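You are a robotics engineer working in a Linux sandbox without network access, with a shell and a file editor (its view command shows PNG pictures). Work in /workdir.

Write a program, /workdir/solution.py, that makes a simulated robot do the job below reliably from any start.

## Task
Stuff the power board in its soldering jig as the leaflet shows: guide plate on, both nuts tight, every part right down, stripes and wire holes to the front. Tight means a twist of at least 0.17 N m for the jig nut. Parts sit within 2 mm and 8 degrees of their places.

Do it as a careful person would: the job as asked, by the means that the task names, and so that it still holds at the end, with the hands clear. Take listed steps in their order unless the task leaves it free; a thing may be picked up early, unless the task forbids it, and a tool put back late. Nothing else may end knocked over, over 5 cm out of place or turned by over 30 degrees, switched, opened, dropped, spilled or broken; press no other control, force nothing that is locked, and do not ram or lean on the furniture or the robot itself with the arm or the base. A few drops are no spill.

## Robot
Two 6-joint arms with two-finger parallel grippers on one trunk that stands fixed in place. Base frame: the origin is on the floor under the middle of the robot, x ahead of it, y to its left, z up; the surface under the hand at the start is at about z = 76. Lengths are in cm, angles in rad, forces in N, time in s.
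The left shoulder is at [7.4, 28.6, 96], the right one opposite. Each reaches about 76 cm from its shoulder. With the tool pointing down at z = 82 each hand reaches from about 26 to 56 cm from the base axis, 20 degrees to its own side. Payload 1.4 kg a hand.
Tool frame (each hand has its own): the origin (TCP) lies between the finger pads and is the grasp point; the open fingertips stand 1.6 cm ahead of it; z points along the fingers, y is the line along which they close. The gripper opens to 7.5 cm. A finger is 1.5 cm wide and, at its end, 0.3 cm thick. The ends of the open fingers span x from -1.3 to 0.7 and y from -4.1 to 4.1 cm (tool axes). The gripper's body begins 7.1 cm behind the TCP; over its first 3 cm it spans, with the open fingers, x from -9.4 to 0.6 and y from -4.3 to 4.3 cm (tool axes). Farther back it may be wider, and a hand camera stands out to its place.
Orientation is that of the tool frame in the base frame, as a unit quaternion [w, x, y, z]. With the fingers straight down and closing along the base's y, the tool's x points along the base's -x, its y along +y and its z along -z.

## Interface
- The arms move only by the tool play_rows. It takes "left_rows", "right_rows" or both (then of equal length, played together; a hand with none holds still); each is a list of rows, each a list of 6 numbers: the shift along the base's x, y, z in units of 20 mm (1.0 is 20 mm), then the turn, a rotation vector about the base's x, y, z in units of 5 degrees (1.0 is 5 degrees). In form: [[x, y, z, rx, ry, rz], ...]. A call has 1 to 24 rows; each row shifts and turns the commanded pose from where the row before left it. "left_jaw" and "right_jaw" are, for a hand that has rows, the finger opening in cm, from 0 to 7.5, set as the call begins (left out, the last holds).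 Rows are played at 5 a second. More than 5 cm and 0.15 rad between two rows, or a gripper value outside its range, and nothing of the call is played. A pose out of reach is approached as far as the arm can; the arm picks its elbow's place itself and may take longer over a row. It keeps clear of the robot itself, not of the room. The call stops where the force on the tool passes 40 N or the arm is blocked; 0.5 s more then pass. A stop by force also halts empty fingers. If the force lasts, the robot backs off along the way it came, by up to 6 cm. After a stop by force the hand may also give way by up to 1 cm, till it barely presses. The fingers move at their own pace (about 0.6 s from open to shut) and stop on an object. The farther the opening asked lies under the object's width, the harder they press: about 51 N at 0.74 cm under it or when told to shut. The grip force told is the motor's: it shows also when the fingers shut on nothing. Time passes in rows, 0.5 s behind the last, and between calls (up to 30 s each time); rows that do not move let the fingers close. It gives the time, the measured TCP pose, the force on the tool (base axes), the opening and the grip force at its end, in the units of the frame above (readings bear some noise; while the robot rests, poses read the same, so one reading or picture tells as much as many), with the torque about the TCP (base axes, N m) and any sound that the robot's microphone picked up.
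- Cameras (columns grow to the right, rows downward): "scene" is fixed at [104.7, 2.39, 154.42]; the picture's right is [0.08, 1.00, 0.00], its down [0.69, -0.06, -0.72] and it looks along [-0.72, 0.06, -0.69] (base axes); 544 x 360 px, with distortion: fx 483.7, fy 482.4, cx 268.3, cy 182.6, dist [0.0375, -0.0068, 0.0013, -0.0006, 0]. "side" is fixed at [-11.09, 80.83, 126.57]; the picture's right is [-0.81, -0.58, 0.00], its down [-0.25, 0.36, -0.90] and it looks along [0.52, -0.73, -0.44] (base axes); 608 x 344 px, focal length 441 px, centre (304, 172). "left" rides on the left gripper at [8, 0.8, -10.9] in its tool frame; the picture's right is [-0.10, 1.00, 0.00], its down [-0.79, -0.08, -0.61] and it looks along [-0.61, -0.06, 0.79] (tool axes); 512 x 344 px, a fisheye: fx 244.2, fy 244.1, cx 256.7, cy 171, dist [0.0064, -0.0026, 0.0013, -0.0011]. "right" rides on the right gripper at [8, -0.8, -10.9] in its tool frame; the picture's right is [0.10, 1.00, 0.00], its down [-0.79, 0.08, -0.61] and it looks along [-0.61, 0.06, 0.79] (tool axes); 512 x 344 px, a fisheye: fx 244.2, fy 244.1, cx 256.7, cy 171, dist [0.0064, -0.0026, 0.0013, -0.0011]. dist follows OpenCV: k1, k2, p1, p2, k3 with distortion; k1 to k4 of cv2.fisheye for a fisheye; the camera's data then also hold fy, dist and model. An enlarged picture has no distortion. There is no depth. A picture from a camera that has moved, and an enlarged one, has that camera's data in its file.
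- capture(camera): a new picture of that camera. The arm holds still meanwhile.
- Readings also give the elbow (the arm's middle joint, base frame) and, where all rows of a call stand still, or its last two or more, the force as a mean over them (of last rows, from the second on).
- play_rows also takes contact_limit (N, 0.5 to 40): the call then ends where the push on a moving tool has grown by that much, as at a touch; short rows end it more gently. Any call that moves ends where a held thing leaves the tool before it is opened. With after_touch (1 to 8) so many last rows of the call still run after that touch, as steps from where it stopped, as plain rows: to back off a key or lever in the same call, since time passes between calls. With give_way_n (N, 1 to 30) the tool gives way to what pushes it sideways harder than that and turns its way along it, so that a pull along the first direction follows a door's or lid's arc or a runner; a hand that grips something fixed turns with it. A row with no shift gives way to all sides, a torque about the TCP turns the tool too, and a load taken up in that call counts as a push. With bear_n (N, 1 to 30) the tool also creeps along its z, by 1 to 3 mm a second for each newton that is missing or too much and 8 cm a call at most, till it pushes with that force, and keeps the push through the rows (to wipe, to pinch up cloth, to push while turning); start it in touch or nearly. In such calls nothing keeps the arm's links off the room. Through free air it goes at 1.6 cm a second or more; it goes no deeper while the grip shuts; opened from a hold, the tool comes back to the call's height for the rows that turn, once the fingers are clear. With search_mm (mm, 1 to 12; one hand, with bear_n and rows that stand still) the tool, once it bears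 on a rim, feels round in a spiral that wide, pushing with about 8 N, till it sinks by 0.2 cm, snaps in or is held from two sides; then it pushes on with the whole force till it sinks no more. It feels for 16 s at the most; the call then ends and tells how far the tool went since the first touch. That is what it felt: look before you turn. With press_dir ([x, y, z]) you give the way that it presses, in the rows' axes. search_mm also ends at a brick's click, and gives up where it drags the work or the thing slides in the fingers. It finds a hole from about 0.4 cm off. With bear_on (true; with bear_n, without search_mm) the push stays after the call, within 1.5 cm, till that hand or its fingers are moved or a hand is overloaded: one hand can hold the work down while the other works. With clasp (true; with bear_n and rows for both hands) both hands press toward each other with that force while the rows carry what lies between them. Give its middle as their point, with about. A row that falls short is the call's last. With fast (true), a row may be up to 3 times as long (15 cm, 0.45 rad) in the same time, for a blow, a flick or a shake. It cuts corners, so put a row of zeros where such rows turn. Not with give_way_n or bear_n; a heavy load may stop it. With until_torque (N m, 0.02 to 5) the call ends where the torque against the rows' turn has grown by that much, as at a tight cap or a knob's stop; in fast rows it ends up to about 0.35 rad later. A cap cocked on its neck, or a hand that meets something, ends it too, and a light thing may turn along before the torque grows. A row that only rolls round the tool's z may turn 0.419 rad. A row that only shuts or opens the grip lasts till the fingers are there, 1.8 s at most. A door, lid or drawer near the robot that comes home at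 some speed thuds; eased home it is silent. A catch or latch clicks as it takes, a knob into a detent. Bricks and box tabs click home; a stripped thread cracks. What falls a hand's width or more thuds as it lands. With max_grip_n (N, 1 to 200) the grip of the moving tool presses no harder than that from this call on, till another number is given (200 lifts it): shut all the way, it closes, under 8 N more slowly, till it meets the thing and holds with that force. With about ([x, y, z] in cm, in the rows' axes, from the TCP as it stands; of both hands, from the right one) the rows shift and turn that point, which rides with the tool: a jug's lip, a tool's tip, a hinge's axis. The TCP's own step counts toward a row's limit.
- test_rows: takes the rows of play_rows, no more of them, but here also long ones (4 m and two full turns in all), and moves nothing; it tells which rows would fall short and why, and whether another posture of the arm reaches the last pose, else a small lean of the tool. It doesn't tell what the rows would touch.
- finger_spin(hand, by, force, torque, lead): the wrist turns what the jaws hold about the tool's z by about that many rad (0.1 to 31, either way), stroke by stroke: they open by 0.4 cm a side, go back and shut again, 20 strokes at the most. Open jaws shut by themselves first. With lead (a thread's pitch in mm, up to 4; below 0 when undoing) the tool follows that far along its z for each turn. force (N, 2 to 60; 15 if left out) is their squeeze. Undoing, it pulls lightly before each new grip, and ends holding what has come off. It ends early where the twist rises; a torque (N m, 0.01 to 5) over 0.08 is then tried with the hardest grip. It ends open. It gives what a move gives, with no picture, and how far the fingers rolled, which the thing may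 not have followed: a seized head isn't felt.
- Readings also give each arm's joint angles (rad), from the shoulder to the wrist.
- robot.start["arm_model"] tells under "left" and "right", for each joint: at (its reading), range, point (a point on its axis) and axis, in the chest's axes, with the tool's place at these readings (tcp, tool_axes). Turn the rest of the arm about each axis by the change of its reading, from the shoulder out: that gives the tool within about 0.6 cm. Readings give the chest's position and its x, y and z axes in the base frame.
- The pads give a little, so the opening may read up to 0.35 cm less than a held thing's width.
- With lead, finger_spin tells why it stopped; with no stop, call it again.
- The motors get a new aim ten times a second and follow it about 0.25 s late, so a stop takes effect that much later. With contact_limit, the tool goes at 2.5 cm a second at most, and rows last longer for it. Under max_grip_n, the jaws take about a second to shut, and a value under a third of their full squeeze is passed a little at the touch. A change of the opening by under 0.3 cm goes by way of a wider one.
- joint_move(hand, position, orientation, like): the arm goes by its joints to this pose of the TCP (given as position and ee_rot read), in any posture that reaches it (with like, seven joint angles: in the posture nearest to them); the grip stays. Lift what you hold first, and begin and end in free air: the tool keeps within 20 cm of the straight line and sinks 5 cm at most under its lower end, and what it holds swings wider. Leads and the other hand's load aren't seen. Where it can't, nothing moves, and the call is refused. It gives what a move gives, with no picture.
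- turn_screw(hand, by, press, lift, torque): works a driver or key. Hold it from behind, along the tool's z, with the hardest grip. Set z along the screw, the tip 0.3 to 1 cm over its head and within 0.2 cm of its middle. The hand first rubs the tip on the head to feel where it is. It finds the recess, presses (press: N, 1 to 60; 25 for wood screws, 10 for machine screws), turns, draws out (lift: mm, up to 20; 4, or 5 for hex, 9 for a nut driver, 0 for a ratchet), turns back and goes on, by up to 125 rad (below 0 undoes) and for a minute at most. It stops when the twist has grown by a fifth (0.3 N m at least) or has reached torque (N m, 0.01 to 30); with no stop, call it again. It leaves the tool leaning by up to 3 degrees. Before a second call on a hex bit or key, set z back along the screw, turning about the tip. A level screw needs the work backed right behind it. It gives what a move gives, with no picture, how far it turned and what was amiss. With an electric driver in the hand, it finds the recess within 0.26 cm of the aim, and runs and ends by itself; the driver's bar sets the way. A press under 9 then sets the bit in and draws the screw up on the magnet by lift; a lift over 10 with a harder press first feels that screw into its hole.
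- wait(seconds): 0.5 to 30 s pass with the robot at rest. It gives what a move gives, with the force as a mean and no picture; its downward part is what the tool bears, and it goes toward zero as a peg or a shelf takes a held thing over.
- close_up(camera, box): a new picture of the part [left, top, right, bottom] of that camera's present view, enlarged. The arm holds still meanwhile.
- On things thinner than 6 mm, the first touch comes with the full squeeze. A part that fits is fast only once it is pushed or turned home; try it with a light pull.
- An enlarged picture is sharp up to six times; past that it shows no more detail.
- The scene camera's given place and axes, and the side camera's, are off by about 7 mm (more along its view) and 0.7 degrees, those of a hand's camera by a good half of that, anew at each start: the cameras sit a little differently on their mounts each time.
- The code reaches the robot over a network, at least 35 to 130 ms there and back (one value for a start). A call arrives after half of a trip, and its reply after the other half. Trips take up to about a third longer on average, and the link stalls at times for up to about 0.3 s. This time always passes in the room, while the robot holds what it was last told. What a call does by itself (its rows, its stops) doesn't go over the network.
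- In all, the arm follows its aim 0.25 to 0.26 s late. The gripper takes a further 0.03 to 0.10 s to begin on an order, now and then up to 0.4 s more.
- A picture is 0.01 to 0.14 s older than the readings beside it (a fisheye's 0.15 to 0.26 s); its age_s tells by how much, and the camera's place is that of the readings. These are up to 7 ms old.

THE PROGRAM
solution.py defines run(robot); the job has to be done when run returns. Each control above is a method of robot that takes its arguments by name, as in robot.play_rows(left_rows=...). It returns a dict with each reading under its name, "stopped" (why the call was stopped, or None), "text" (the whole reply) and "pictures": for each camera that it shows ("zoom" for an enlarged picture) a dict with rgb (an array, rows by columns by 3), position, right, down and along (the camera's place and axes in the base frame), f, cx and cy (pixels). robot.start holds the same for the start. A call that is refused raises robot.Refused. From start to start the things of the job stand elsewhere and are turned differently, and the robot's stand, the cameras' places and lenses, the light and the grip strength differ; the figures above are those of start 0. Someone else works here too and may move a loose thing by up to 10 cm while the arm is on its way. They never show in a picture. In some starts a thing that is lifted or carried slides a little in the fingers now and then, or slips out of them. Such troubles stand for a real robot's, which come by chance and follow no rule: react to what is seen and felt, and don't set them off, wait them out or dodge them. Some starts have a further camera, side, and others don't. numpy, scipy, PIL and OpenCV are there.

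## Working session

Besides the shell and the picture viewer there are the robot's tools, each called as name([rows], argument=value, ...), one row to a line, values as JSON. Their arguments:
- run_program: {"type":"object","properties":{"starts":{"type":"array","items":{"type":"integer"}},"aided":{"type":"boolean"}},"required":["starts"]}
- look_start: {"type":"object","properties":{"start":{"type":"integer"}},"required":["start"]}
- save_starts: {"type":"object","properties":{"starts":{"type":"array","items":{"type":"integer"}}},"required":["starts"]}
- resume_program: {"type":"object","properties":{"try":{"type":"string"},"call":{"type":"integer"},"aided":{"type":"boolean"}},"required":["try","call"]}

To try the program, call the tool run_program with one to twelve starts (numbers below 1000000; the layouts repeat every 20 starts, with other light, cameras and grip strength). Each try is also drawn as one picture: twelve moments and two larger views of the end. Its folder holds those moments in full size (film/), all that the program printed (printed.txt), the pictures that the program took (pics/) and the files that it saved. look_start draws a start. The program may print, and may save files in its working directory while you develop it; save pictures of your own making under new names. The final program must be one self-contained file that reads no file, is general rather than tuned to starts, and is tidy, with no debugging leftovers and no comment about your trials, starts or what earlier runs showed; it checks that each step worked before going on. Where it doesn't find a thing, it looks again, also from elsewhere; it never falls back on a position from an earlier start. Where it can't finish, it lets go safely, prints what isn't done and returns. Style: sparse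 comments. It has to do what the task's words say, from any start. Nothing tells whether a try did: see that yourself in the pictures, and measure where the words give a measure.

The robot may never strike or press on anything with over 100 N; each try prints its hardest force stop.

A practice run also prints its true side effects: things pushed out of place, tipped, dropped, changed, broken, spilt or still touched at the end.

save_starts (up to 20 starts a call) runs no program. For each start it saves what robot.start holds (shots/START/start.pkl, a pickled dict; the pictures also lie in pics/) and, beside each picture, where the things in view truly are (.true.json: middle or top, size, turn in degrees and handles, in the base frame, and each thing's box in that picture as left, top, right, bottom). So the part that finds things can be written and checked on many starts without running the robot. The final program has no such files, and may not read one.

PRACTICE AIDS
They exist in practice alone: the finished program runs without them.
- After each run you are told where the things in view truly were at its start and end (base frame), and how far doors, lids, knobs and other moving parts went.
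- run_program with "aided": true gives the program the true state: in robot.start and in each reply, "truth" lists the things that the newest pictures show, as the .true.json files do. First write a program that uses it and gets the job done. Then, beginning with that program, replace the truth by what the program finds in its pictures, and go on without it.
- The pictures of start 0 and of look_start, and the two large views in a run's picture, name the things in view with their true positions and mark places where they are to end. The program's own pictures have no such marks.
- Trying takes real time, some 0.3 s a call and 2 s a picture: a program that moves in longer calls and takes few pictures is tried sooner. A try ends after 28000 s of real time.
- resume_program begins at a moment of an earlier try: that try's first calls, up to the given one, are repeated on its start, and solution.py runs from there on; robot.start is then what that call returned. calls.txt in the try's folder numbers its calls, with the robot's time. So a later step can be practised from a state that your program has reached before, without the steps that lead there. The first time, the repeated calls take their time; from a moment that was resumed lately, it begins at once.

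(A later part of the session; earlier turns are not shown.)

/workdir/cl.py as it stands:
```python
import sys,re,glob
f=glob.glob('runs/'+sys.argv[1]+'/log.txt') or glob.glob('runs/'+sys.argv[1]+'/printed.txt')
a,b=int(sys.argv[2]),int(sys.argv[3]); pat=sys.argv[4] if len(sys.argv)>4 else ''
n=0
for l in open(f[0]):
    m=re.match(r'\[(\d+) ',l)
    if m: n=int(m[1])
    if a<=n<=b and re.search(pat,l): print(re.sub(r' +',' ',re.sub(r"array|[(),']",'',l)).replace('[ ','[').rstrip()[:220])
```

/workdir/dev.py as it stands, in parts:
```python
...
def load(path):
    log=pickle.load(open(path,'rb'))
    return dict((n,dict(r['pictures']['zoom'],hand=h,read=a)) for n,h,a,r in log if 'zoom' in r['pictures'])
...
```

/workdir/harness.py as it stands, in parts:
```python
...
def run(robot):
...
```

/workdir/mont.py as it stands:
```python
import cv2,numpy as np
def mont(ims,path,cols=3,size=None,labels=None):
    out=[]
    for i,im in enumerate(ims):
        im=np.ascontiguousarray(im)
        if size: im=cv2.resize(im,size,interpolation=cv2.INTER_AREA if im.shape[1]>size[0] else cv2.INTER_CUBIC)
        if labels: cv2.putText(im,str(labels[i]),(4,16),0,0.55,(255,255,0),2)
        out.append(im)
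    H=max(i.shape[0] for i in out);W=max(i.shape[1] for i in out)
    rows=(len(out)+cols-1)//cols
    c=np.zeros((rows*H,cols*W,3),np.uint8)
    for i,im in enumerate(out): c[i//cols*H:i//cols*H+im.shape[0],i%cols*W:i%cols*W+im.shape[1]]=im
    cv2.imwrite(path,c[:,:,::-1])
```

View /workdir/v/a.png

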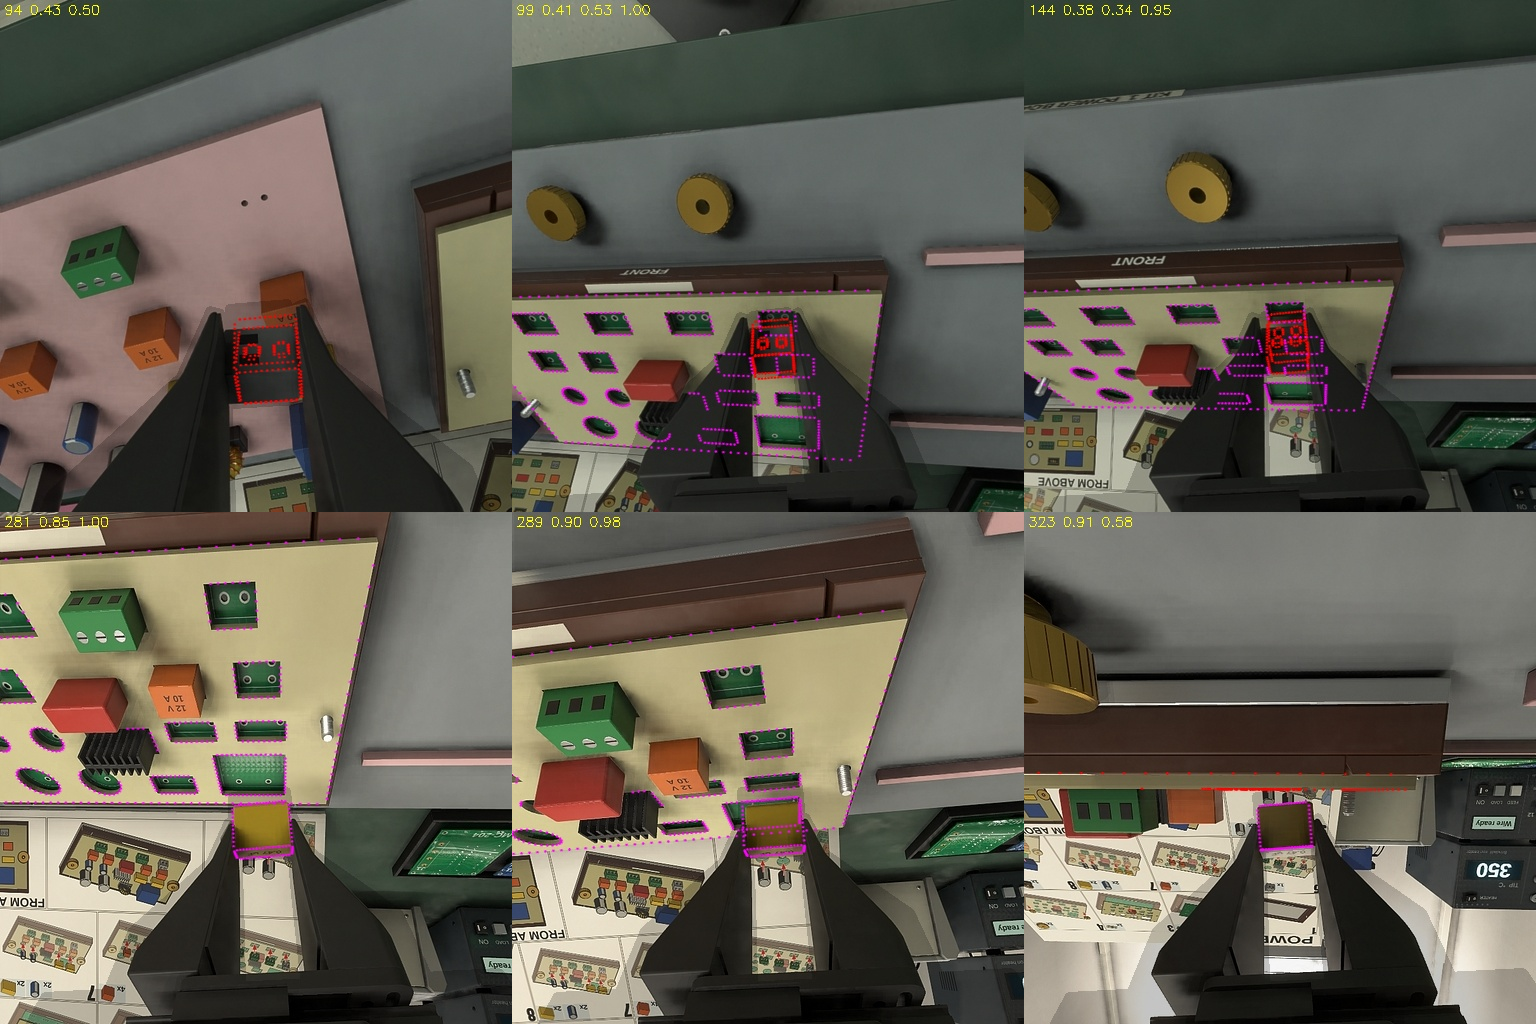

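```bash
cd /workdir && python cl.py 025_start0 80 96; cat > raw.py <<'E'
import sys,glob,pickle,cv2,numpy as np
from mont import mont
ims=[]
for a in sys.argv[1:]:
    p=a.split(':'); run,n=p[0],int(p[1])
    f=min(glob.glob('runs/%s/d*.pkl'%run),key=lambda f:abs(int(f[-8:-4])-n))
    im=cv2.imdecode(pickle.load(open(f,'rb'))['png'],1); im=(255*(im/255.)**0.7).astype(np.uint8)
    if len(p)>2:
        x,y,w=map(int,p[2].split(',')); im=cv2.resize(im[y:y+w,x:x+w],(400,400),interpolation=cv2.INTER_CUBIC)
    else: im=cv2.resize(im,(400,400),interpolation=cv2.INTER_AREA)
    cv2.putText(im,run[4:]+' '+f[-8:-4],(4,14),0,.5,(255,255,0),1); ims.append(im)
mont(ims,'v/a.png',4)
E
python raw.py 025_start0:86:150,200,220 025_start0:88:150,200,220 025_start0:94:150,240,220 025_start0:99:150,240,220 025_start7:279:150,240,220 025_start7:281:150,240,220 025_start7:289:150,240,220 025_start7:291:150,240,220
```

```text
[80 128s] go right [44. -10. 90.5] miss [0.21 0.69 0.93 1.4 -1.11 0.48]
[81 128s] observe right [0.17 0.04 0.09 0.28 -0.1 -0.18] 403
[81 128s] take_stock [two-w [18.6 -8.86 0.26] three [31.75 -8.86 0.24] three [24.95 -8.87 0.28] relay [18.6 -4.29 0.25] relay [31.82 -4.23 0.11] relay [24.98 -4.24 0.13] small [31.91 0.9 0.29] film [18.56 0.61 0.09] film
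[82 133s] go right [26. -44. 95.] miss [0.42 -0.04 -0.33 0.52 -0.17 0.36]
[83 138s] go left [37.79 -8.91 83.35] miss [-0.1 -0.54 0.15 -0.74 0.29 -0.22]
[84 138s] observe left [-0.01 -0.01 -0.12 0.11 0.17 -0.02] 166
[84 138s] sight_small two-way terminal [18.51 -8.87 -0.01 0. 0. -0.71]
[85 140s] go left [37.78 -8.82 81.58] miss [0.35 -0.43 0.27 -0.5 -0.79 -0.43]
[86 140s] observe left [-0.01 0.11 -0.08 0.12 0.08 0.1 ] 142
[86 140s] sight_small two-way terminal [18.97 -8.79 0.04 0. 0. -11.52]
[87 142s] go left [37.89 -9.19 80.13] miss [0.21 -0.3 0.31 -0.51 -0.05 -0. ]
[91 146s] settle False 4 [0.42 -0.5 0.55 -0.82 -0.47 0.07]
[92 147s] grip 0 2.08 50.9
[93 149s] go left [37.47 -8.71 86.46] miss [-0.06 -0.08 -0.05 0.2 0.25 0.13]
[94 149s] load two-way terminal NOT SEEN 0.50 38
[95 153s] go left [40.2 17.31 86.46] miss [0.27 -0.32 -0.09 -0.61 -0.43 -0.63]
[96 153s] load two-way terminal NOT SEEN 0.47 34
[96 153s] observe left [-0.04 0.05 -0.02 -0.09 -0.17 0.19] 336
```

View /workdir/v/a.png

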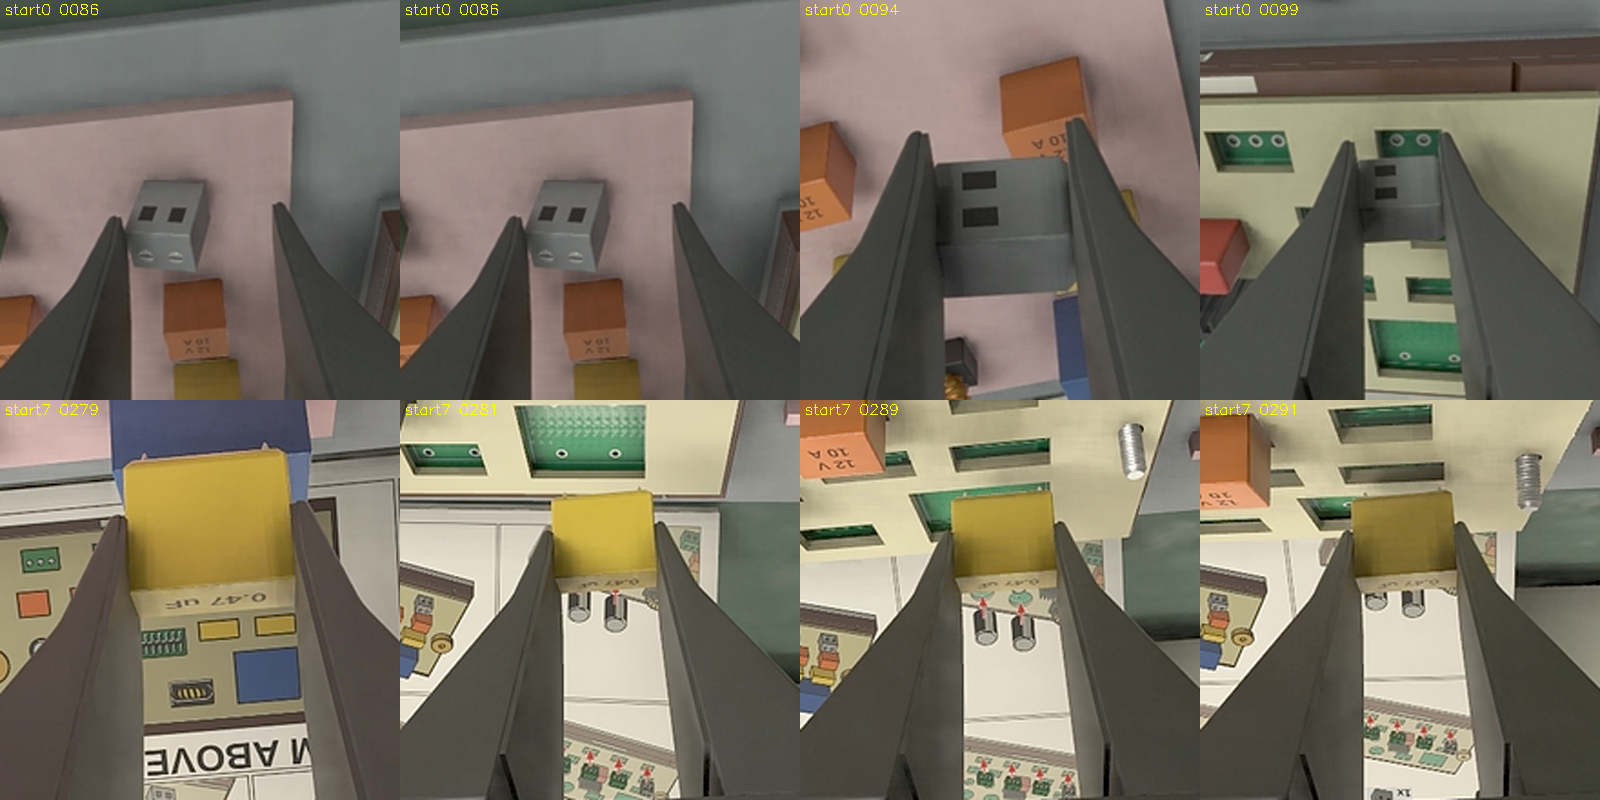

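```bash
cd /workdir && python cl.py 025_start5 297 308; echo; python cl.py 025_start4 203 232 | grep -v observe; echo; python cl.py 025_start12 250 300 | grep -v "observe\|held_off" | head -50
```

```text
[297 448s] observe right [-0.06 0.03 -0.1 0.03 0.14 0. ] 376
[297 448s] small c right 24 09990000 [0.04 -0.04 0.09 -0.2 ]
[297 448s] take_stock 0
[298 453s] go right [26. -44. 95.] miss [0.34 0. 0.17 -0.51 -0.88 0.36]
[299 458s] go left [52.19 -7.92 84.43] miss [0.2 0.09 0.38 -0.12 -0.53 0.9 ]
[300 458s] sight_small transformer [18.62 5.7 1.46 0. 0. 0.31]
[301 460s] go left [51.98 -7.93 83.2 ] miss [0.01 -0.24 0.1 -0.61 -0.21 0.04]
[302 460s] sight_small transformer [18.68 5.87 1.47 0. 0. 0.95]
[303 462s] go left [52.15 -8. 81.7 ] miss [-0.07 -0.05 0.18 0.05 -0. -0.05]
[303 462s] settle True 0 [-0.07 -0.05 0.18 0.05 -0. -0.05]
[304 463s] grip 0 4.18 54.8
[305 465s] TROUBLE the transformer slipped out of the fingers
[306 466s] CALL play_rows {} [stopped in row 2 left hand: the held thing left the tool; the commanded pose is now the measured one]
[306 466s] go left [26. 44. 95.] miss [-25.98 51.86 8.12 -1.45 41.39 -2.37]
[307 469s] go right [44. -10. 90.5] miss [5.64 9.62 -0.96 -0.95 -0.29 0.01]
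[308 469s] observe right [0.05 0.09 0.15 0.31 -0.39 0.07] 233

[203 359s] go left [26. 44. 95.] miss [-0.15 -0.17 -0.59 0.03 0.58 -2.35]
[204 364s] go right [35.44 6.26 82.44] miss [0.06 0.32 -0.33 0.31 0.55 -0.43]
[205 364s] sight_small nut [4.04 -10.59 -1.47 0. 0. 0. ]
[206 366s] go right [35.44 6.31 81.06] miss [-0.14 0.01 -0.09 0.14 0.46 0.12]
[207 366s] sight_small nut [4.06 -11.23 -1.04 0. 0. 0. ]
[208 368s] go right [34.8 6.31 79.99] miss [0.27 0.84 0.54 1.08 -0.47 0.24]
[210 370s] settle True 2 [0.03 -0.02 -0.02 -0.05 0.3 0.15]
[211 372s] grip 0 0.0 45.5
[212 373s] grip 4.4 4.39 0.1
[213 377s] go right [26. -44. 95.] miss [0.21 0.43 0.43 0.44 -0.54 1.07]
[214 381s] go left [38. 13. 90.] miss [0.77 -0.04 0.72 0.56 -2.41 -0.62]
[215 381s] take_stock [nut [4.01 -9.86 -1.5 ]]
[216 385s] go left [26. 44. 95.] miss [0.06 0.15 -0.61 0.72 0.51 -1.25]
[217 390s] go right [36.17 6.33 82.53] miss [0.89 0.28 0.47 0.62 -1.42 -0.51]
[218 390s] sight_small nut [4.03 -10.55 -0.94 0. 0. 0. ]
[219 392s] go right [35.48 6.33 81.59] miss [0.58 0.91 0.82 1.42 -1.06 0.05]
[220 392s] sight_small nut [4.09 -11.07 -0.68 0. 0. 0. ]
[221 393s] go right [34.95 6.28 80.35] miss [0.56 0.72 0.68 1.47 -0.91 0.05]
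[225 398s] settle True 4 [0.02 -0. 0.1 0.07 0.17 0.02]
[226 399s] grip 0 0.02 40.0
[227 401s] grip 4.4 4.39 0.1
[228 405s] go right [26. -44. 95.] miss [-0.03 0.2 0.06 0.23 -0.09 0.77]
[229 409s] go left [38. 13. 90.] miss [-0.08 -0.07 -0.04 -0.21 -1.02 0.68]
[230 409s] take_stock [nut [4.04 -9.81 -1.6 ]]
[231 413s] go left [26. 44. 95.] miss [-0.04 -0.15 -1.33 0. 0.88 -0.85]
[232 418s] go right [36.21 6.3 82.43] miss [0.49 0.04 0.34 0.83 -0.67 -0.64]

[252 455s] settle True 3 [-0.01 0.01 -0.04 0.63 0.15 1.1 ]
[253 455s] load nut [-0. 0.03 -0.02 -0.08 -0.11 -0. ] 0.98 56
[255 461s] nut down [-0.05 0.13 2.03 -0.5 -0.31 -0.38]
[256 467s] nut turned [0.02 0.19 1.87 -0.33 -0.7 -0.26]
[257 469s] nut pulled [-0.03 0.26 2.02 0.21 -0.44 -0.56]
[258 470s] nut started right 25 110 -40
[259 471s] grip 4.4 4.38 0.1
[261 474s] nut [0. 0.03 1.93]
[264 478s] settle False 3 [0.65 0.61 0.3 0.57 0.09 0.64]
[265 480s] grip 2.1 2.44 25.0
[266 483s] stroke 1.9340937102514175 0.15 25.4 2.45
[267 484s] grip 4.4 4.47 0.3
[269 487s] nut [-0. 0.01 1.89]
[272 491s] settle False 3 [0.14 0.02 0.3 0.07 0.16 -0.08]
[273 492s] grip 2.1 2.37 19.6
[274 496s] stroke 1.8850845904319158 0.13 18.2 2.37
[275 497s] grip 4.4 4.38 0.0
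[277 500s] nut [0. 0.02 1.86]
[279 503s] settle True 2 [0.08 0.08 0.13 -0.12 -0.23 0.17]
[280 504s] grip 2.1 2.35 20.3
[281 507s] stroke 1.8615889005231168 0.13 18.8 2.34
[282 509s] grip 4.4 4.42 0.0
[284 512s] nut [0. 0.02 1.82]
[287 516s] settle False 3 [0.35 0.11 0.24 0.28 -0.69 0.08]
[288 517s] grip 2.1 2.43 25.1
[289 520s] stroke 1.8237277295108072 0.14 24.4 2.42
[290 522s] grip 4.4 4.4 0.0
[292 525s] nut [0.01 0.03 1.79]
[295 528s] settle False 3 [-0.3 -0.21 -0.38 -0.47 0.85 0.43]
[296 530s] grip 2.1 2.38 19.9
[297 533s] stroke 1.7945379754850563 0.14 18.8 2.39
[298 534s] grip 4.4 4.33 0.1
[300 537s] nut [-0. 0.03 1.74]
```

```bash
cd /workdir && sed -n 303,309p runs/025_start5/calls.txt | cut -c1-200; cat > crop.py <<'E'
import sys,glob,pickle,cv2,numpy as np
from mont import mont
ims=[]
for a in sys.argv[1:]:
    p=a.split(':'); run,n=p[0],int(p[1])
    f=min(glob.glob('runs/%s/o*.jpg'%run),key=lambda f:abs(int(f[-8:-4])-n))
    im=cv2.imread(f)[:,:,::-1]; im=(255*(im/255.)**0.8).astype(np.uint8)
    if len(p)>2:
        x,y,w=map(int,p[2].split(',')); im=cv2.resize(im[y:y+w,x:x+w],(400,400),interpolation=cv2.INTER_CUBIC)
    else: im=cv2.resize(im,(400,400),interpolation=cv2.INTER_AREA)
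    cv2.putText(im,run[4:]+' '+f[-8:-4],(4,394),0,.5,(255,255,0),1); ims.append(im)
mont(ims,'v/a.png',4)
E
python crop.py 025_start4:205:170,180,180 025_start4:207:170,200,180 025_start4:218:170,180,180 025_start4:220:170,200,180 025_start5:302 025_start5:308 025_start1:389 025_start6:402 025_start15:512 025_start15:514 025_start4:457 025_start7:457
```

```text
303 461.6 s play_rows
304 463.0 s play_rows
305 465.0 s play_rows
306 465.9 s play_rows
307 468.8 s play_rows
308 468.9 s close_up
309 474.9 s play_rows
```

View /workdir/v/a.png

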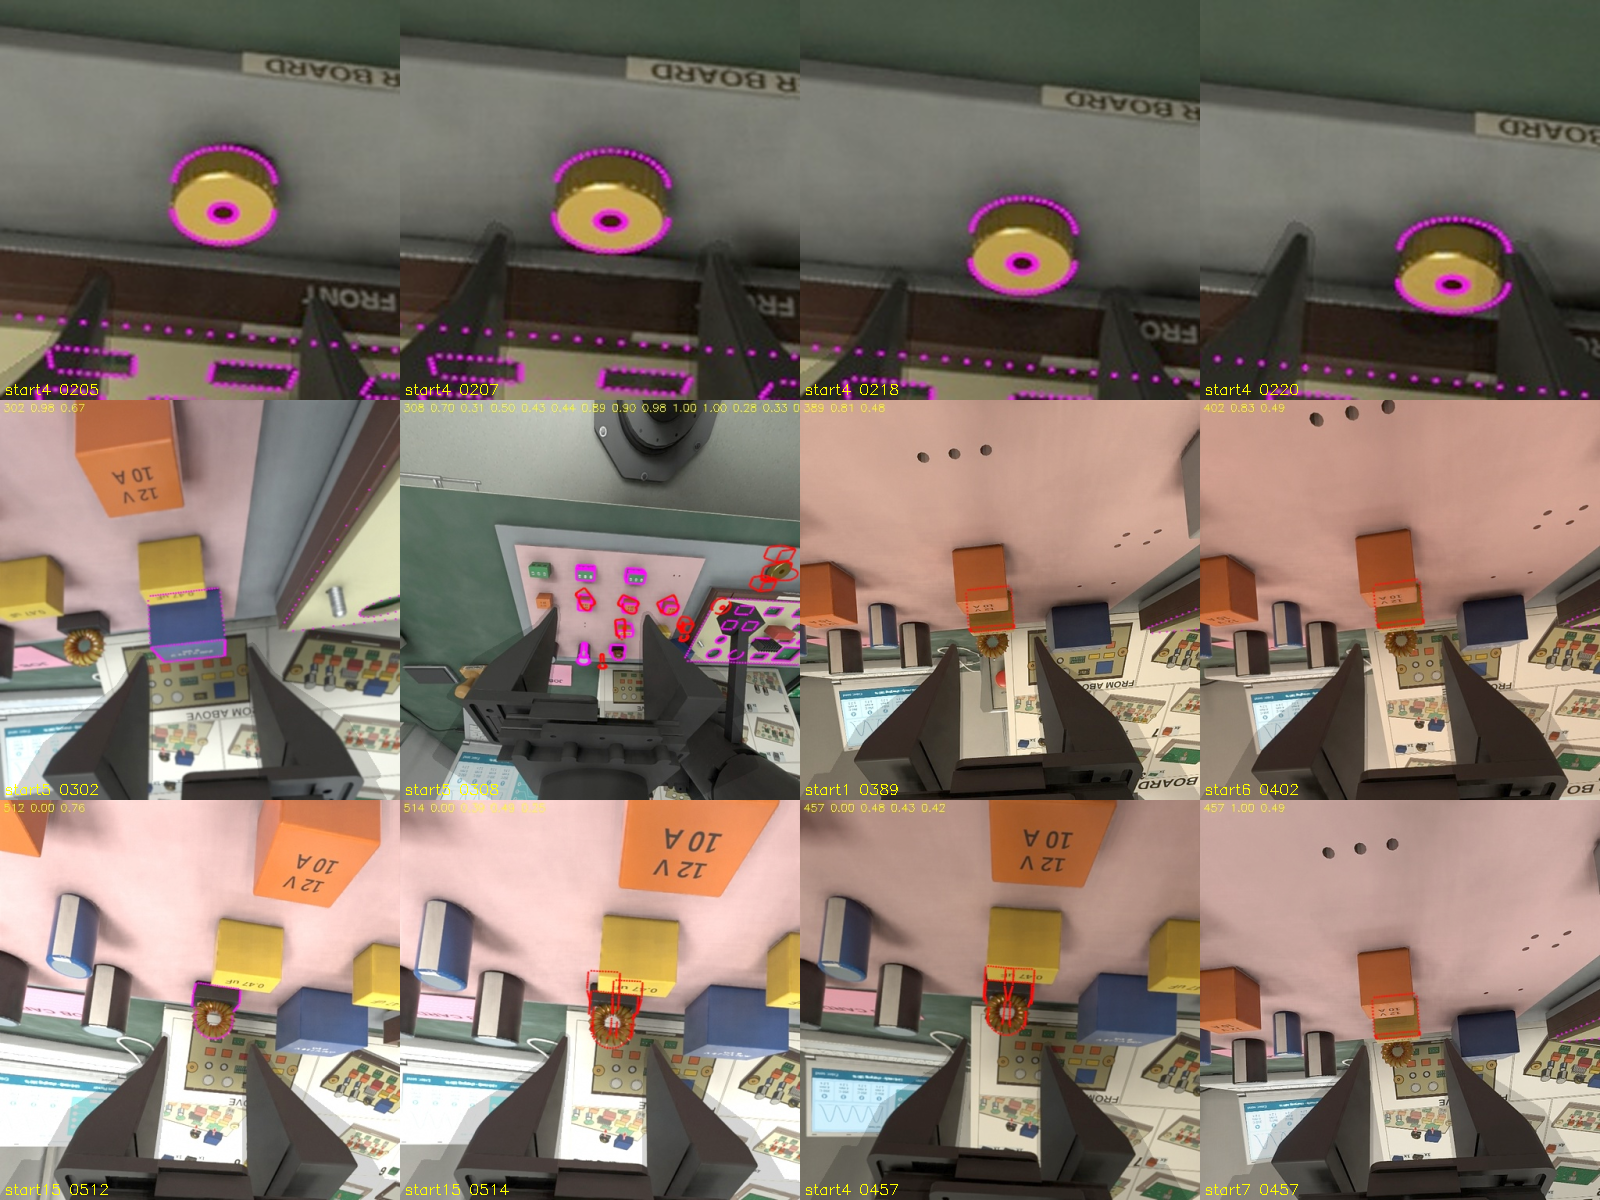

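```bash
cd /workdir && wc -l src/*.py x3.py harness.py && cat src/c_arm.py
```

```text
  136 src/a_geom.py
  336 src/a_look.py
  125 src/b_view.py
  327 src/c_arm.py
  443 src/d_job.py
   80 x3.py
   81 harness.py
 1528 total


class Trouble(Exception):
    pass


class Chain:
    """An arm's kinematics."""
    JOINTS = [0, 1, 3, 4, 5, 6]

    def __init__(self, model, chest):
        self.at = np.array(model["at"])[self.JOINTS]
        self.limits = np.array(model["range"])[self.JOINTS]
        self.points = apply(chest, np.array(model["point"])[self.JOINTS])
        self.axes = np.array(model["axis"])[self.JOINTS] @ chest[:3, :3].T
        self.axes /= norm(self.axes, axis=1, keepdims=True)
        self.tool = chest @ pose(model["tcp"], rot(rotvec(np.array(model["tool_axes"]).T)))

    def forward(self, q):
        T, axes, points = np.eye(4), [], []
        for axis, point, angle in zip(self.axes, self.points, q - self.at):
            axes.append(T[:3, :3] @ axis)
            points.append(apply(T, point))
            R = rot(axis * angle)
            T = T @ pose(point - R @ point, R)
        T = T @ self.tool
        return T, np.c_[np.cross(axes, T[:3, 3] - np.array(points)), axes].T

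    def solve(self, goal, q):
        """Joint angles for a pose, or None where it is out of comfortable reach."""
        for _ in range(25):
            T, J = self.forward(q)
            miss = np.r_[goal[:3, 3] - T[:3, 3], rotvec(goal[:3, :3] @ T[:3, :3].T)]
            if norm(miss) < 1e-4:
                return q
            step = np.linalg.lstsq(J, miss, rcond=None)[0]
            q = q + step * min(1, 0.4 / np.abs(step).max())
        return None

    def easy(self, q, margin, stretch):
        """Whether the joints keep a margin to their limits, and the elbow is stretched no more than this share."""
        if q is None:
            return False
        T, _ = self.forward(np.r_[q[:3], self.at[3:]])
        wrist = apply(T @ inv(self.tool), self.points[3])
        shoulder = apply(self.forward(np.r_[q[0], self.at[1:]])[0] @ inv(self.tool), self.points[1])
        span = norm(self.points[2] - self.points[1]) + norm(self.points[3] - self.points[2])
        within = (q > self.limits[:, 0] + margin) & (q < self.limits[:, 1] - margin)
        return within.all() and norm(wrist - shoulder) < span * stretch


class Arm:
    """Moves one arm against its joints' friction and keeps track of where its tool truly is."""
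    PLAY = np.array([3.0, 2.2, 2.5, 3.0, 2.8, 2.5]) * 1e-3
    BAND = np.array([10, 29, 19, 16, 16, 16]) * 1e-3
    SCATTER = np.array([1.0, 2.5, 2.5, 1.8, 1.8, 1.8]) * 1e-3
    STIFFNESS = np.array([80, 80, 80, 10, 10, 10]) * 100.0
    # Spread of the errors in the readings: passing and lasting ones of the joints, of the stand, of the tool.
    ERRORS = np.r_[[0.0025] * 6, [0.04] * 6, 2, 2, 1, 0.012, 0.012, 0.06, [0.2] * 3, [0.008] * 3]
    NIMBLE = [1, 3, 4, 5]
    HUB = pose((45, 0, 80))
    WIDE, MIDDLE, NEAR = [76, 0, 436, 300], [116, 0, 396, 250], [156, 30, 356, 230]

    def __init__(self, robot, side):
        self.robot, self.side = robot, side
        self.way = 1 if side == "left" else -1
        start = robot.start
        chest = pose(start["chest position"], rot(rotvec(np.array(start["chest axes"]).T)))
        self.chain = Chain(start["arm_model"][side], chest)
        self.q = np.array(start[side + "_joint angles"])[Chain.JOINTS]
        self.errors, self.doubt = np.zeros(24), np.diag(self.ERRORS ** 2)
        J = self.chain.forward(self.q)[1][:3]
        self.doubt[6:12, 6:12] = inv(inv(self.doubt[6:12, 6:12]) + J.T @ J / 0.6 ** 2)
        self.take(start)
        self.command = self.q.copy()
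        self.band = self.BAND.copy()
        self.variance = np.array([np.diag([0.01, 0.15 * band]) ** 2 for band in self.band])
        camera = start["pictures"][side]
        axes = rot(rotvec(np.c_[camera["right"], camera["down"], camera["along"]]))
        self.eye = inv(pose(camera["position"], axes)) @ self.tool
        self.grey = self.load = self.local = self.span = None

    def take(self, reply):
        """Notes a reading. The links follow the motors only once the gears' play is taken up."""
        self.reply = reply
        motors = np.array(reply[self.side + "_joint angles"])[Chain.JOINTS]
        before, self.q = self.q, np.clip(self.q, motors - self.PLAY, motors + self.PLAY)
        kept = np.r_[np.exp(-norm(self.q - before) / 0.6 - 0.04 * (self.q != before)), np.ones(18)]
        self.errors = self.errors * kept
        self.doubt = self.doubt * np.outer(kept, kept) + np.diag((1 - kept ** 2) * self.ERRORS ** 2)
        self.tool = self.place(self.errors)
        self.opening = reply[self.side + "_grip_width"]
        self.squeeze = reply[self.side + "_finger_force"]

    def stand(self, errors):
        return self.HUB @ nudge(errors[12:18]) @ inv(self.HUB)

    def place(self, errors, turn=0):
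        return self.stand(errors) @ self.chain.forward(self.q + turn + errors[:6] + errors[6:12])[0] @ nudge(errors[18:])

    def jacobian(self, q, point):
        T, J = self.chain.forward(q + self.errors[6:12])
        turn = rot(self.errors[15:18])
        return np.r_[turn @ (J[:3] + np.cross(J[3:].T, T[:3, :3] @ point).T), turn @ J[3:]]

    def joints(self, T, near):
        offset = self.errors[:6] + self.errors[6:12]
        q = self.chain.solve(inv(self.stand(self.errors)) @ T @ inv(nudge(self.errors[18:])), near + offset)
        return None if q is None else q - offset

    def solved(self, T, near):
        """Joint angles for a pose, which is drawn toward the shoulder where it is just out of reach."""
        back = (self.chain.points[0] - T[:3, 3]) * (1, 1, 0)
        near = np.r_[near[:2], max(near[2], 0.6), near[3:]]
        for shortfall in np.arange(0, 4, 0.1):
            q = self.joints(pose(back / norm(back) * shortfall) @ T, near)
            if self.chain.easy(q, 0.0, 0.989):
                return q
        raise Trouble("a pose is out of the %s arm's reach" % self.side)

    def reaches(self, T, stretch=0.978):
        return self.chain.easy(self.joints(T, self.chain.at), 0.09, stretch)

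    def observe(self, view, seen, known, unknown=(0, 0, 0, 0, 0, 0)):
        """A Kalman filter for the errors, fed with a thing as seen in a view and its known place."""
        def miss(errors):
            return gap(seen, self.eye @ inv(self.place(errors)) @ known)

        noise = view.covariance + np.diag(np.add(unknown, [0.01] * 3 + [0.0004] * 3) ** 2)
        errors = self.errors
        for attempt in range(3):
            e = miss(errors)
            H = np.array([miss(errors + d) - e for d in np.eye(24) * 1e-5]).T / 1e-5
            if attempt == 0:
                surprise = e @ np.linalg.solve(H @ self.doubt @ H.T + noise, e)
                self.doubt[:6, :6] += np.eye(6) * 0.0007 ** 2 * max(surprise - 10, 0)
            S = H @ self.doubt @ H.T + noise
            gain = self.doubt @ H.T @ inv(S)
            errors = self.errors + gain @ (H @ (errors - self.errors) - e)
        self.doubt = self.doubt - gain @ S @ gain.T
        self.errors, self.doubt = errors, (self.doubt + self.doubt.T) / 2
        self.tool = self.place(errors)
        view.world = self.eye @ inv(self.tool)

    # Motion

    def play(self, commands, jaw=None, free=True, **options):
        rows, T = [], self.chain.forward(self.command)[0]
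        for command in commands:
            N = self.chain.forward(command)[0]
            shift, turn = N[:3, 3] - T[:3, 3], rotvec(N[:3, :3] @ T[:3, :3].T)
            parts = int(max(norm(shift) / 4.8, norm(turn) / 0.145) / (3 if options.get("fast") else 1)) + 1
            rows += [list(np.r_[shift / 2, np.degrees(turn) / 5] / parts)] * parts
            T = N
        if jaw is not None:
            options[self.side + "_jaw"] = float(np.clip(jaw, 0, 7.5))
        before = self.q
        for chunk in np.array_split(rows, (len(rows) - 1) // 24 + 1):
            self.take(self.robot.play_rows(**{self.side + "_rows": chunk.tolist()}, **options))
            if self.load and self.opening < self.span - 0.6:
                self.forget_slack()
                lost, self.load = self.load, None
                raise Trouble("the %s slipped out of the fingers" % lost.name)
            if self.reply["stopped"]:
                self.forget_slack()
                return False
        self.command = np.array(commands[-1])
        self.variance[:, 0, 0] += (norm(self.q - before) * 0.01) ** 2 + 1e-6
        if free:
            self.learn_slack(self.q - before)
        return True

    def learn_slack(self, travel):
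        """A Kalman filter for the middle and the width of each joint's dead band."""
        slack = self.command - self.q
        way = np.sign(slack)
        ran = travel * way > 0.003
        H = np.c_[np.ones(6), way]
        PH = np.einsum("jab,jb->ja", self.variance, H)
        gain = PH * (ran / ((PH * H).sum(1) + (2.2 * self.SCATTER) ** 2 + (0.012 * travel) ** 2))[:, None]
        middle, width = gain.T * (slack - way * self.band)
        self.variance -= gain[:, :, None] * PH[:, None]
        self.variance[:, 1, 1] += (0.01 * self.BAND) ** 2
        self.band = np.clip(self.band + width, 0.6 * self.BAND, 1.6 * self.BAND)
        self.command = self.q + np.clip(slack - middle, -2 * self.band, 2 * self.band)

    def forget_slack(self):
        self.command = self.q.copy()
        self.variance[:, 0, 0] += self.band ** 2

    def route(self, goals, step):
        """Joint angles along straight lines through the goals."""
        path, T = [self.q], self.tool
        for goal in goals:
            turn = rotvec(goal[:3, :3] @ T[:3, :3].T)
            n = int(max(norm(goal[:3, 3] - T[:3, 3]) / step, norm(turn) / min(0.13, 0.1 * step))) + 1
            for t in np.arange(1, n + 1) / n:
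                path.append(self.solved(pose(T[:3, 3] + t * (goal[:3, 3] - T[:3, 3]), rot(turn * t) @ T[:3, :3]), path[-1]))
            T = goal

    def follow(self, path, rest=1, **options):
        """Leads each joint by its dead band, on the side to which it is going."""
        slack, commands = self.command - self.q, []
        anchor = path[0].copy()
        for q in path[1:]:
            going = np.abs(q - anchor) > 0.002
            slack = np.where(going, np.sign(q - anchor) * self.band, np.clip(slack, -self.band, self.band))
            anchor = np.where(going, q, anchor)
            commands.append(q + slack)
        return self.play(commands + commands[-1:] * rest, **options)

    def go(self, *goals, step=2.5, **options):
        return self.follow(self.route(goals, step), **options)

    def miss(self, goal, point, arc=False):
        """What is left to a goal at a point of the tool, in cm and degrees, and how the joints act on that.
        With arc, it leaves out what lowering the shoulder to the goal's height would put right."""
        T, J = self.tool, self.jacobian(self.q, point)
        miss = np.r_[apply(goal, point) - apply(T, point), np.degrees(rotvec(goal[:3, :3] @ T[:3, :3].T))]
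        J, slide = np.r_[J[:3], np.degrees(J[3:])], np.eye(6)
        if arc:
            slide[:, 2] += slide[2] - J[:, 1] / J[2, 1]
        return slide @ miss, slide @ J

    def near(self, goal, within, point, arc=False):
        return (np.abs(self.miss(goal, point, arc)[0]) < within).all()

    def settle(self, goal, within, point, arc=False, tries=4):
        """Nudges as few joints as will do, till a point of the tool is within these cm and degrees of the goal."""
        for _ in range(tries):
            if self.near(goal, within, point, arc):
                return
            miss, J = self.miss(goal, point, arc)
            miss, J = miss / within, (J.T / within).T
            best, change = np.inf, None
            for used in itertools.product((False, True), repeat=6):
                A = J * used
                d = np.linalg.solve(A.T @ A + np.eye(6) * 400, A.T @ miss)
                cost = norm(A @ d - miss) ** 2 + norm(A * self.SCATTER) ** 2 + 400 * norm(d) ** 2
                if any(used) and cost < best:
                    best, change = cost, d
            way, slack = np.sign(change), self.command - self.q
            lead = np.where(way != 0, way * np.maximum(self.band, way * slack), 0.5 * slack)
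            self.play([self.q + change + lead] * 2)

    def shoulder_turn(self, q, height):
        return np.eye(6)[1] * height / self.jacobian(q, PAD)[2, 1]

    def over(self, T, height):
        """The pose from which a dip by this height ends at T."""
        q = self.solved(T, self.q)
        return self.place(self.errors, q + self.shoulder_turn(q, height) - self.q)

    def dip(self, depth):
        """Lowers the tool by the shoulder alone: joints that stick and slip apart would take it off its line."""
        turn = self.shoulder_turn(self.q, -depth)
        steps = np.r_[np.linspace(0, 1, int(depth / 0.3) + 2), 1]
        self.play([self.q + np.sign(turn) * self.band + turn * t for t in steps], free=False)

    def creep(self, steps, point):
        """Takes a point of the held thing through short steps of (pose, force, rows) by the shoulder and wrist alone."""
        J, here = self.jacobian(self.q, apply(self.local, point)), apply(self.tool @ self.local, point)
        turn, commands = np.zeros(6), []
        for T, force, rows in steps:
            before, turn = turn, np.zeros(6)
            turn[self.NIMBLE] = np.linalg.solve(J[np.ix_([0, 1, 2, 5], self.NIMBLE)], np.r_[apply(T, point) - here, 0])
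            strain = J[:3].T @ (rz(yaw_of(T)) @ force) / self.STIFFNESS
            lead = np.clip((turn - before) / 0.002, -1, 1) * self.band
            commands += list(self.q + strain + lead + np.linspace(before, turn, rows + 1)[1:])
        self.play(commands + commands[-1:], free=False)

    def bear(self, steps, point=(0, 0, 0), local=None, free=False, **options):
        """Takes a held thing through steps of (pose, force, rows). The joints' springs give the force at a point of it."""
        path, local = [self.q], self.local if local is None else local
        for T, force, rows in steps:
            q = self.solved(T @ inv(local), path[-1])
            load = self.jacobian(q, apply(local, point))[:3].T @ (rz(yaw_of(T)) @ force)
            path += list(np.linspace(path[-1], q + load / self.STIFFNESS, rows + 1)[1:])
        return self.follow(np.array(path), free=free, **options)

    def held_off(self, T):
        """How far the held thing is from a pose, in cm and degrees."""
        return gap(T, self.tool @ self.local) * np.r_[1, 1, 1, np.degrees([1, 1, 1])]

    def grip(self, opening, rows=3, **options):
        self.play([self.command] * rows, jaw=opening, free=False, **options)
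        self.variance[:, 0, 0] += 0.003 ** 2

    # Sight

    def look(self, box=WIDE):
        view = View(self.robot.close_up(camera=self.side, box=list(box))["pictures"]["zoom"])
        view.world = self.eye @ inv(self.tool)
        if self.grey is not None:
            for way, hull in itertools.product((-1, 1), FINGER_HULLS):
                view.hide(self.eye, (np.array(hull) + (0, self.opening / 2, 0)) * (1, way, 1))
            view.hide(self.eye, GRIPPER_BODY)
            view.balance(self.grey * self.finger_colour(view).mean() / self.grey.mean())
        return view

    def learn_camera(self):
        """Finds the camera's true place on the hand, and its colour cast, from the look of the fingers."""
        self.grey = None
        view = self.look([166, 90, 346, 270])
        edges = finger_edges(self.opening)
        brightness = np.log(view.smooth.max(2) + 10)
        best = (-np.inf, None)
        for depth in np.arange(-1.6, 1.7, 0.4):
            T = pose((0, 0, depth)) @ self.eye
            u, n = view.normals(T, edges)
            span = np.arange(-50, 51, 2)
            shifts = np.stack(np.meshgrid(span, span), -1).reshape(-1, 1, 2)
            steps = view.sample(shifts + u - 3 * n, brightness) - view.sample(shifts + u + 3 * n, brightness)
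            score = np.clip(steps, -0.3, 0.3).mean(1)
            if score.max() > best[0]:
                best = (score.max(), pose(np.r_[shifts[score.argmax(), 0] * 14.5 / view.f, 0]) @ T)
        eye, share = view.fit(best[1], edges, (0.5, 0.5, 0.5, 0.001, 0.001, 0.003), (5, 3, 2, 1.5), least=4)
        if share < 0.8:
            return False
        self.eye = eye
        self.grey = self.finger_colour(view)
        return True

    def finger_colour(self, view):
        spots = [(0.8, way * (self.opening / 2 + y), z) for way in (-1, 1) for y in (0.6, 0.8, 1.0) for z in (-2.8, -3.2, -3.6)]
        return np.median(view.sample(view.project(self.eye, spots)), axis=0)
```

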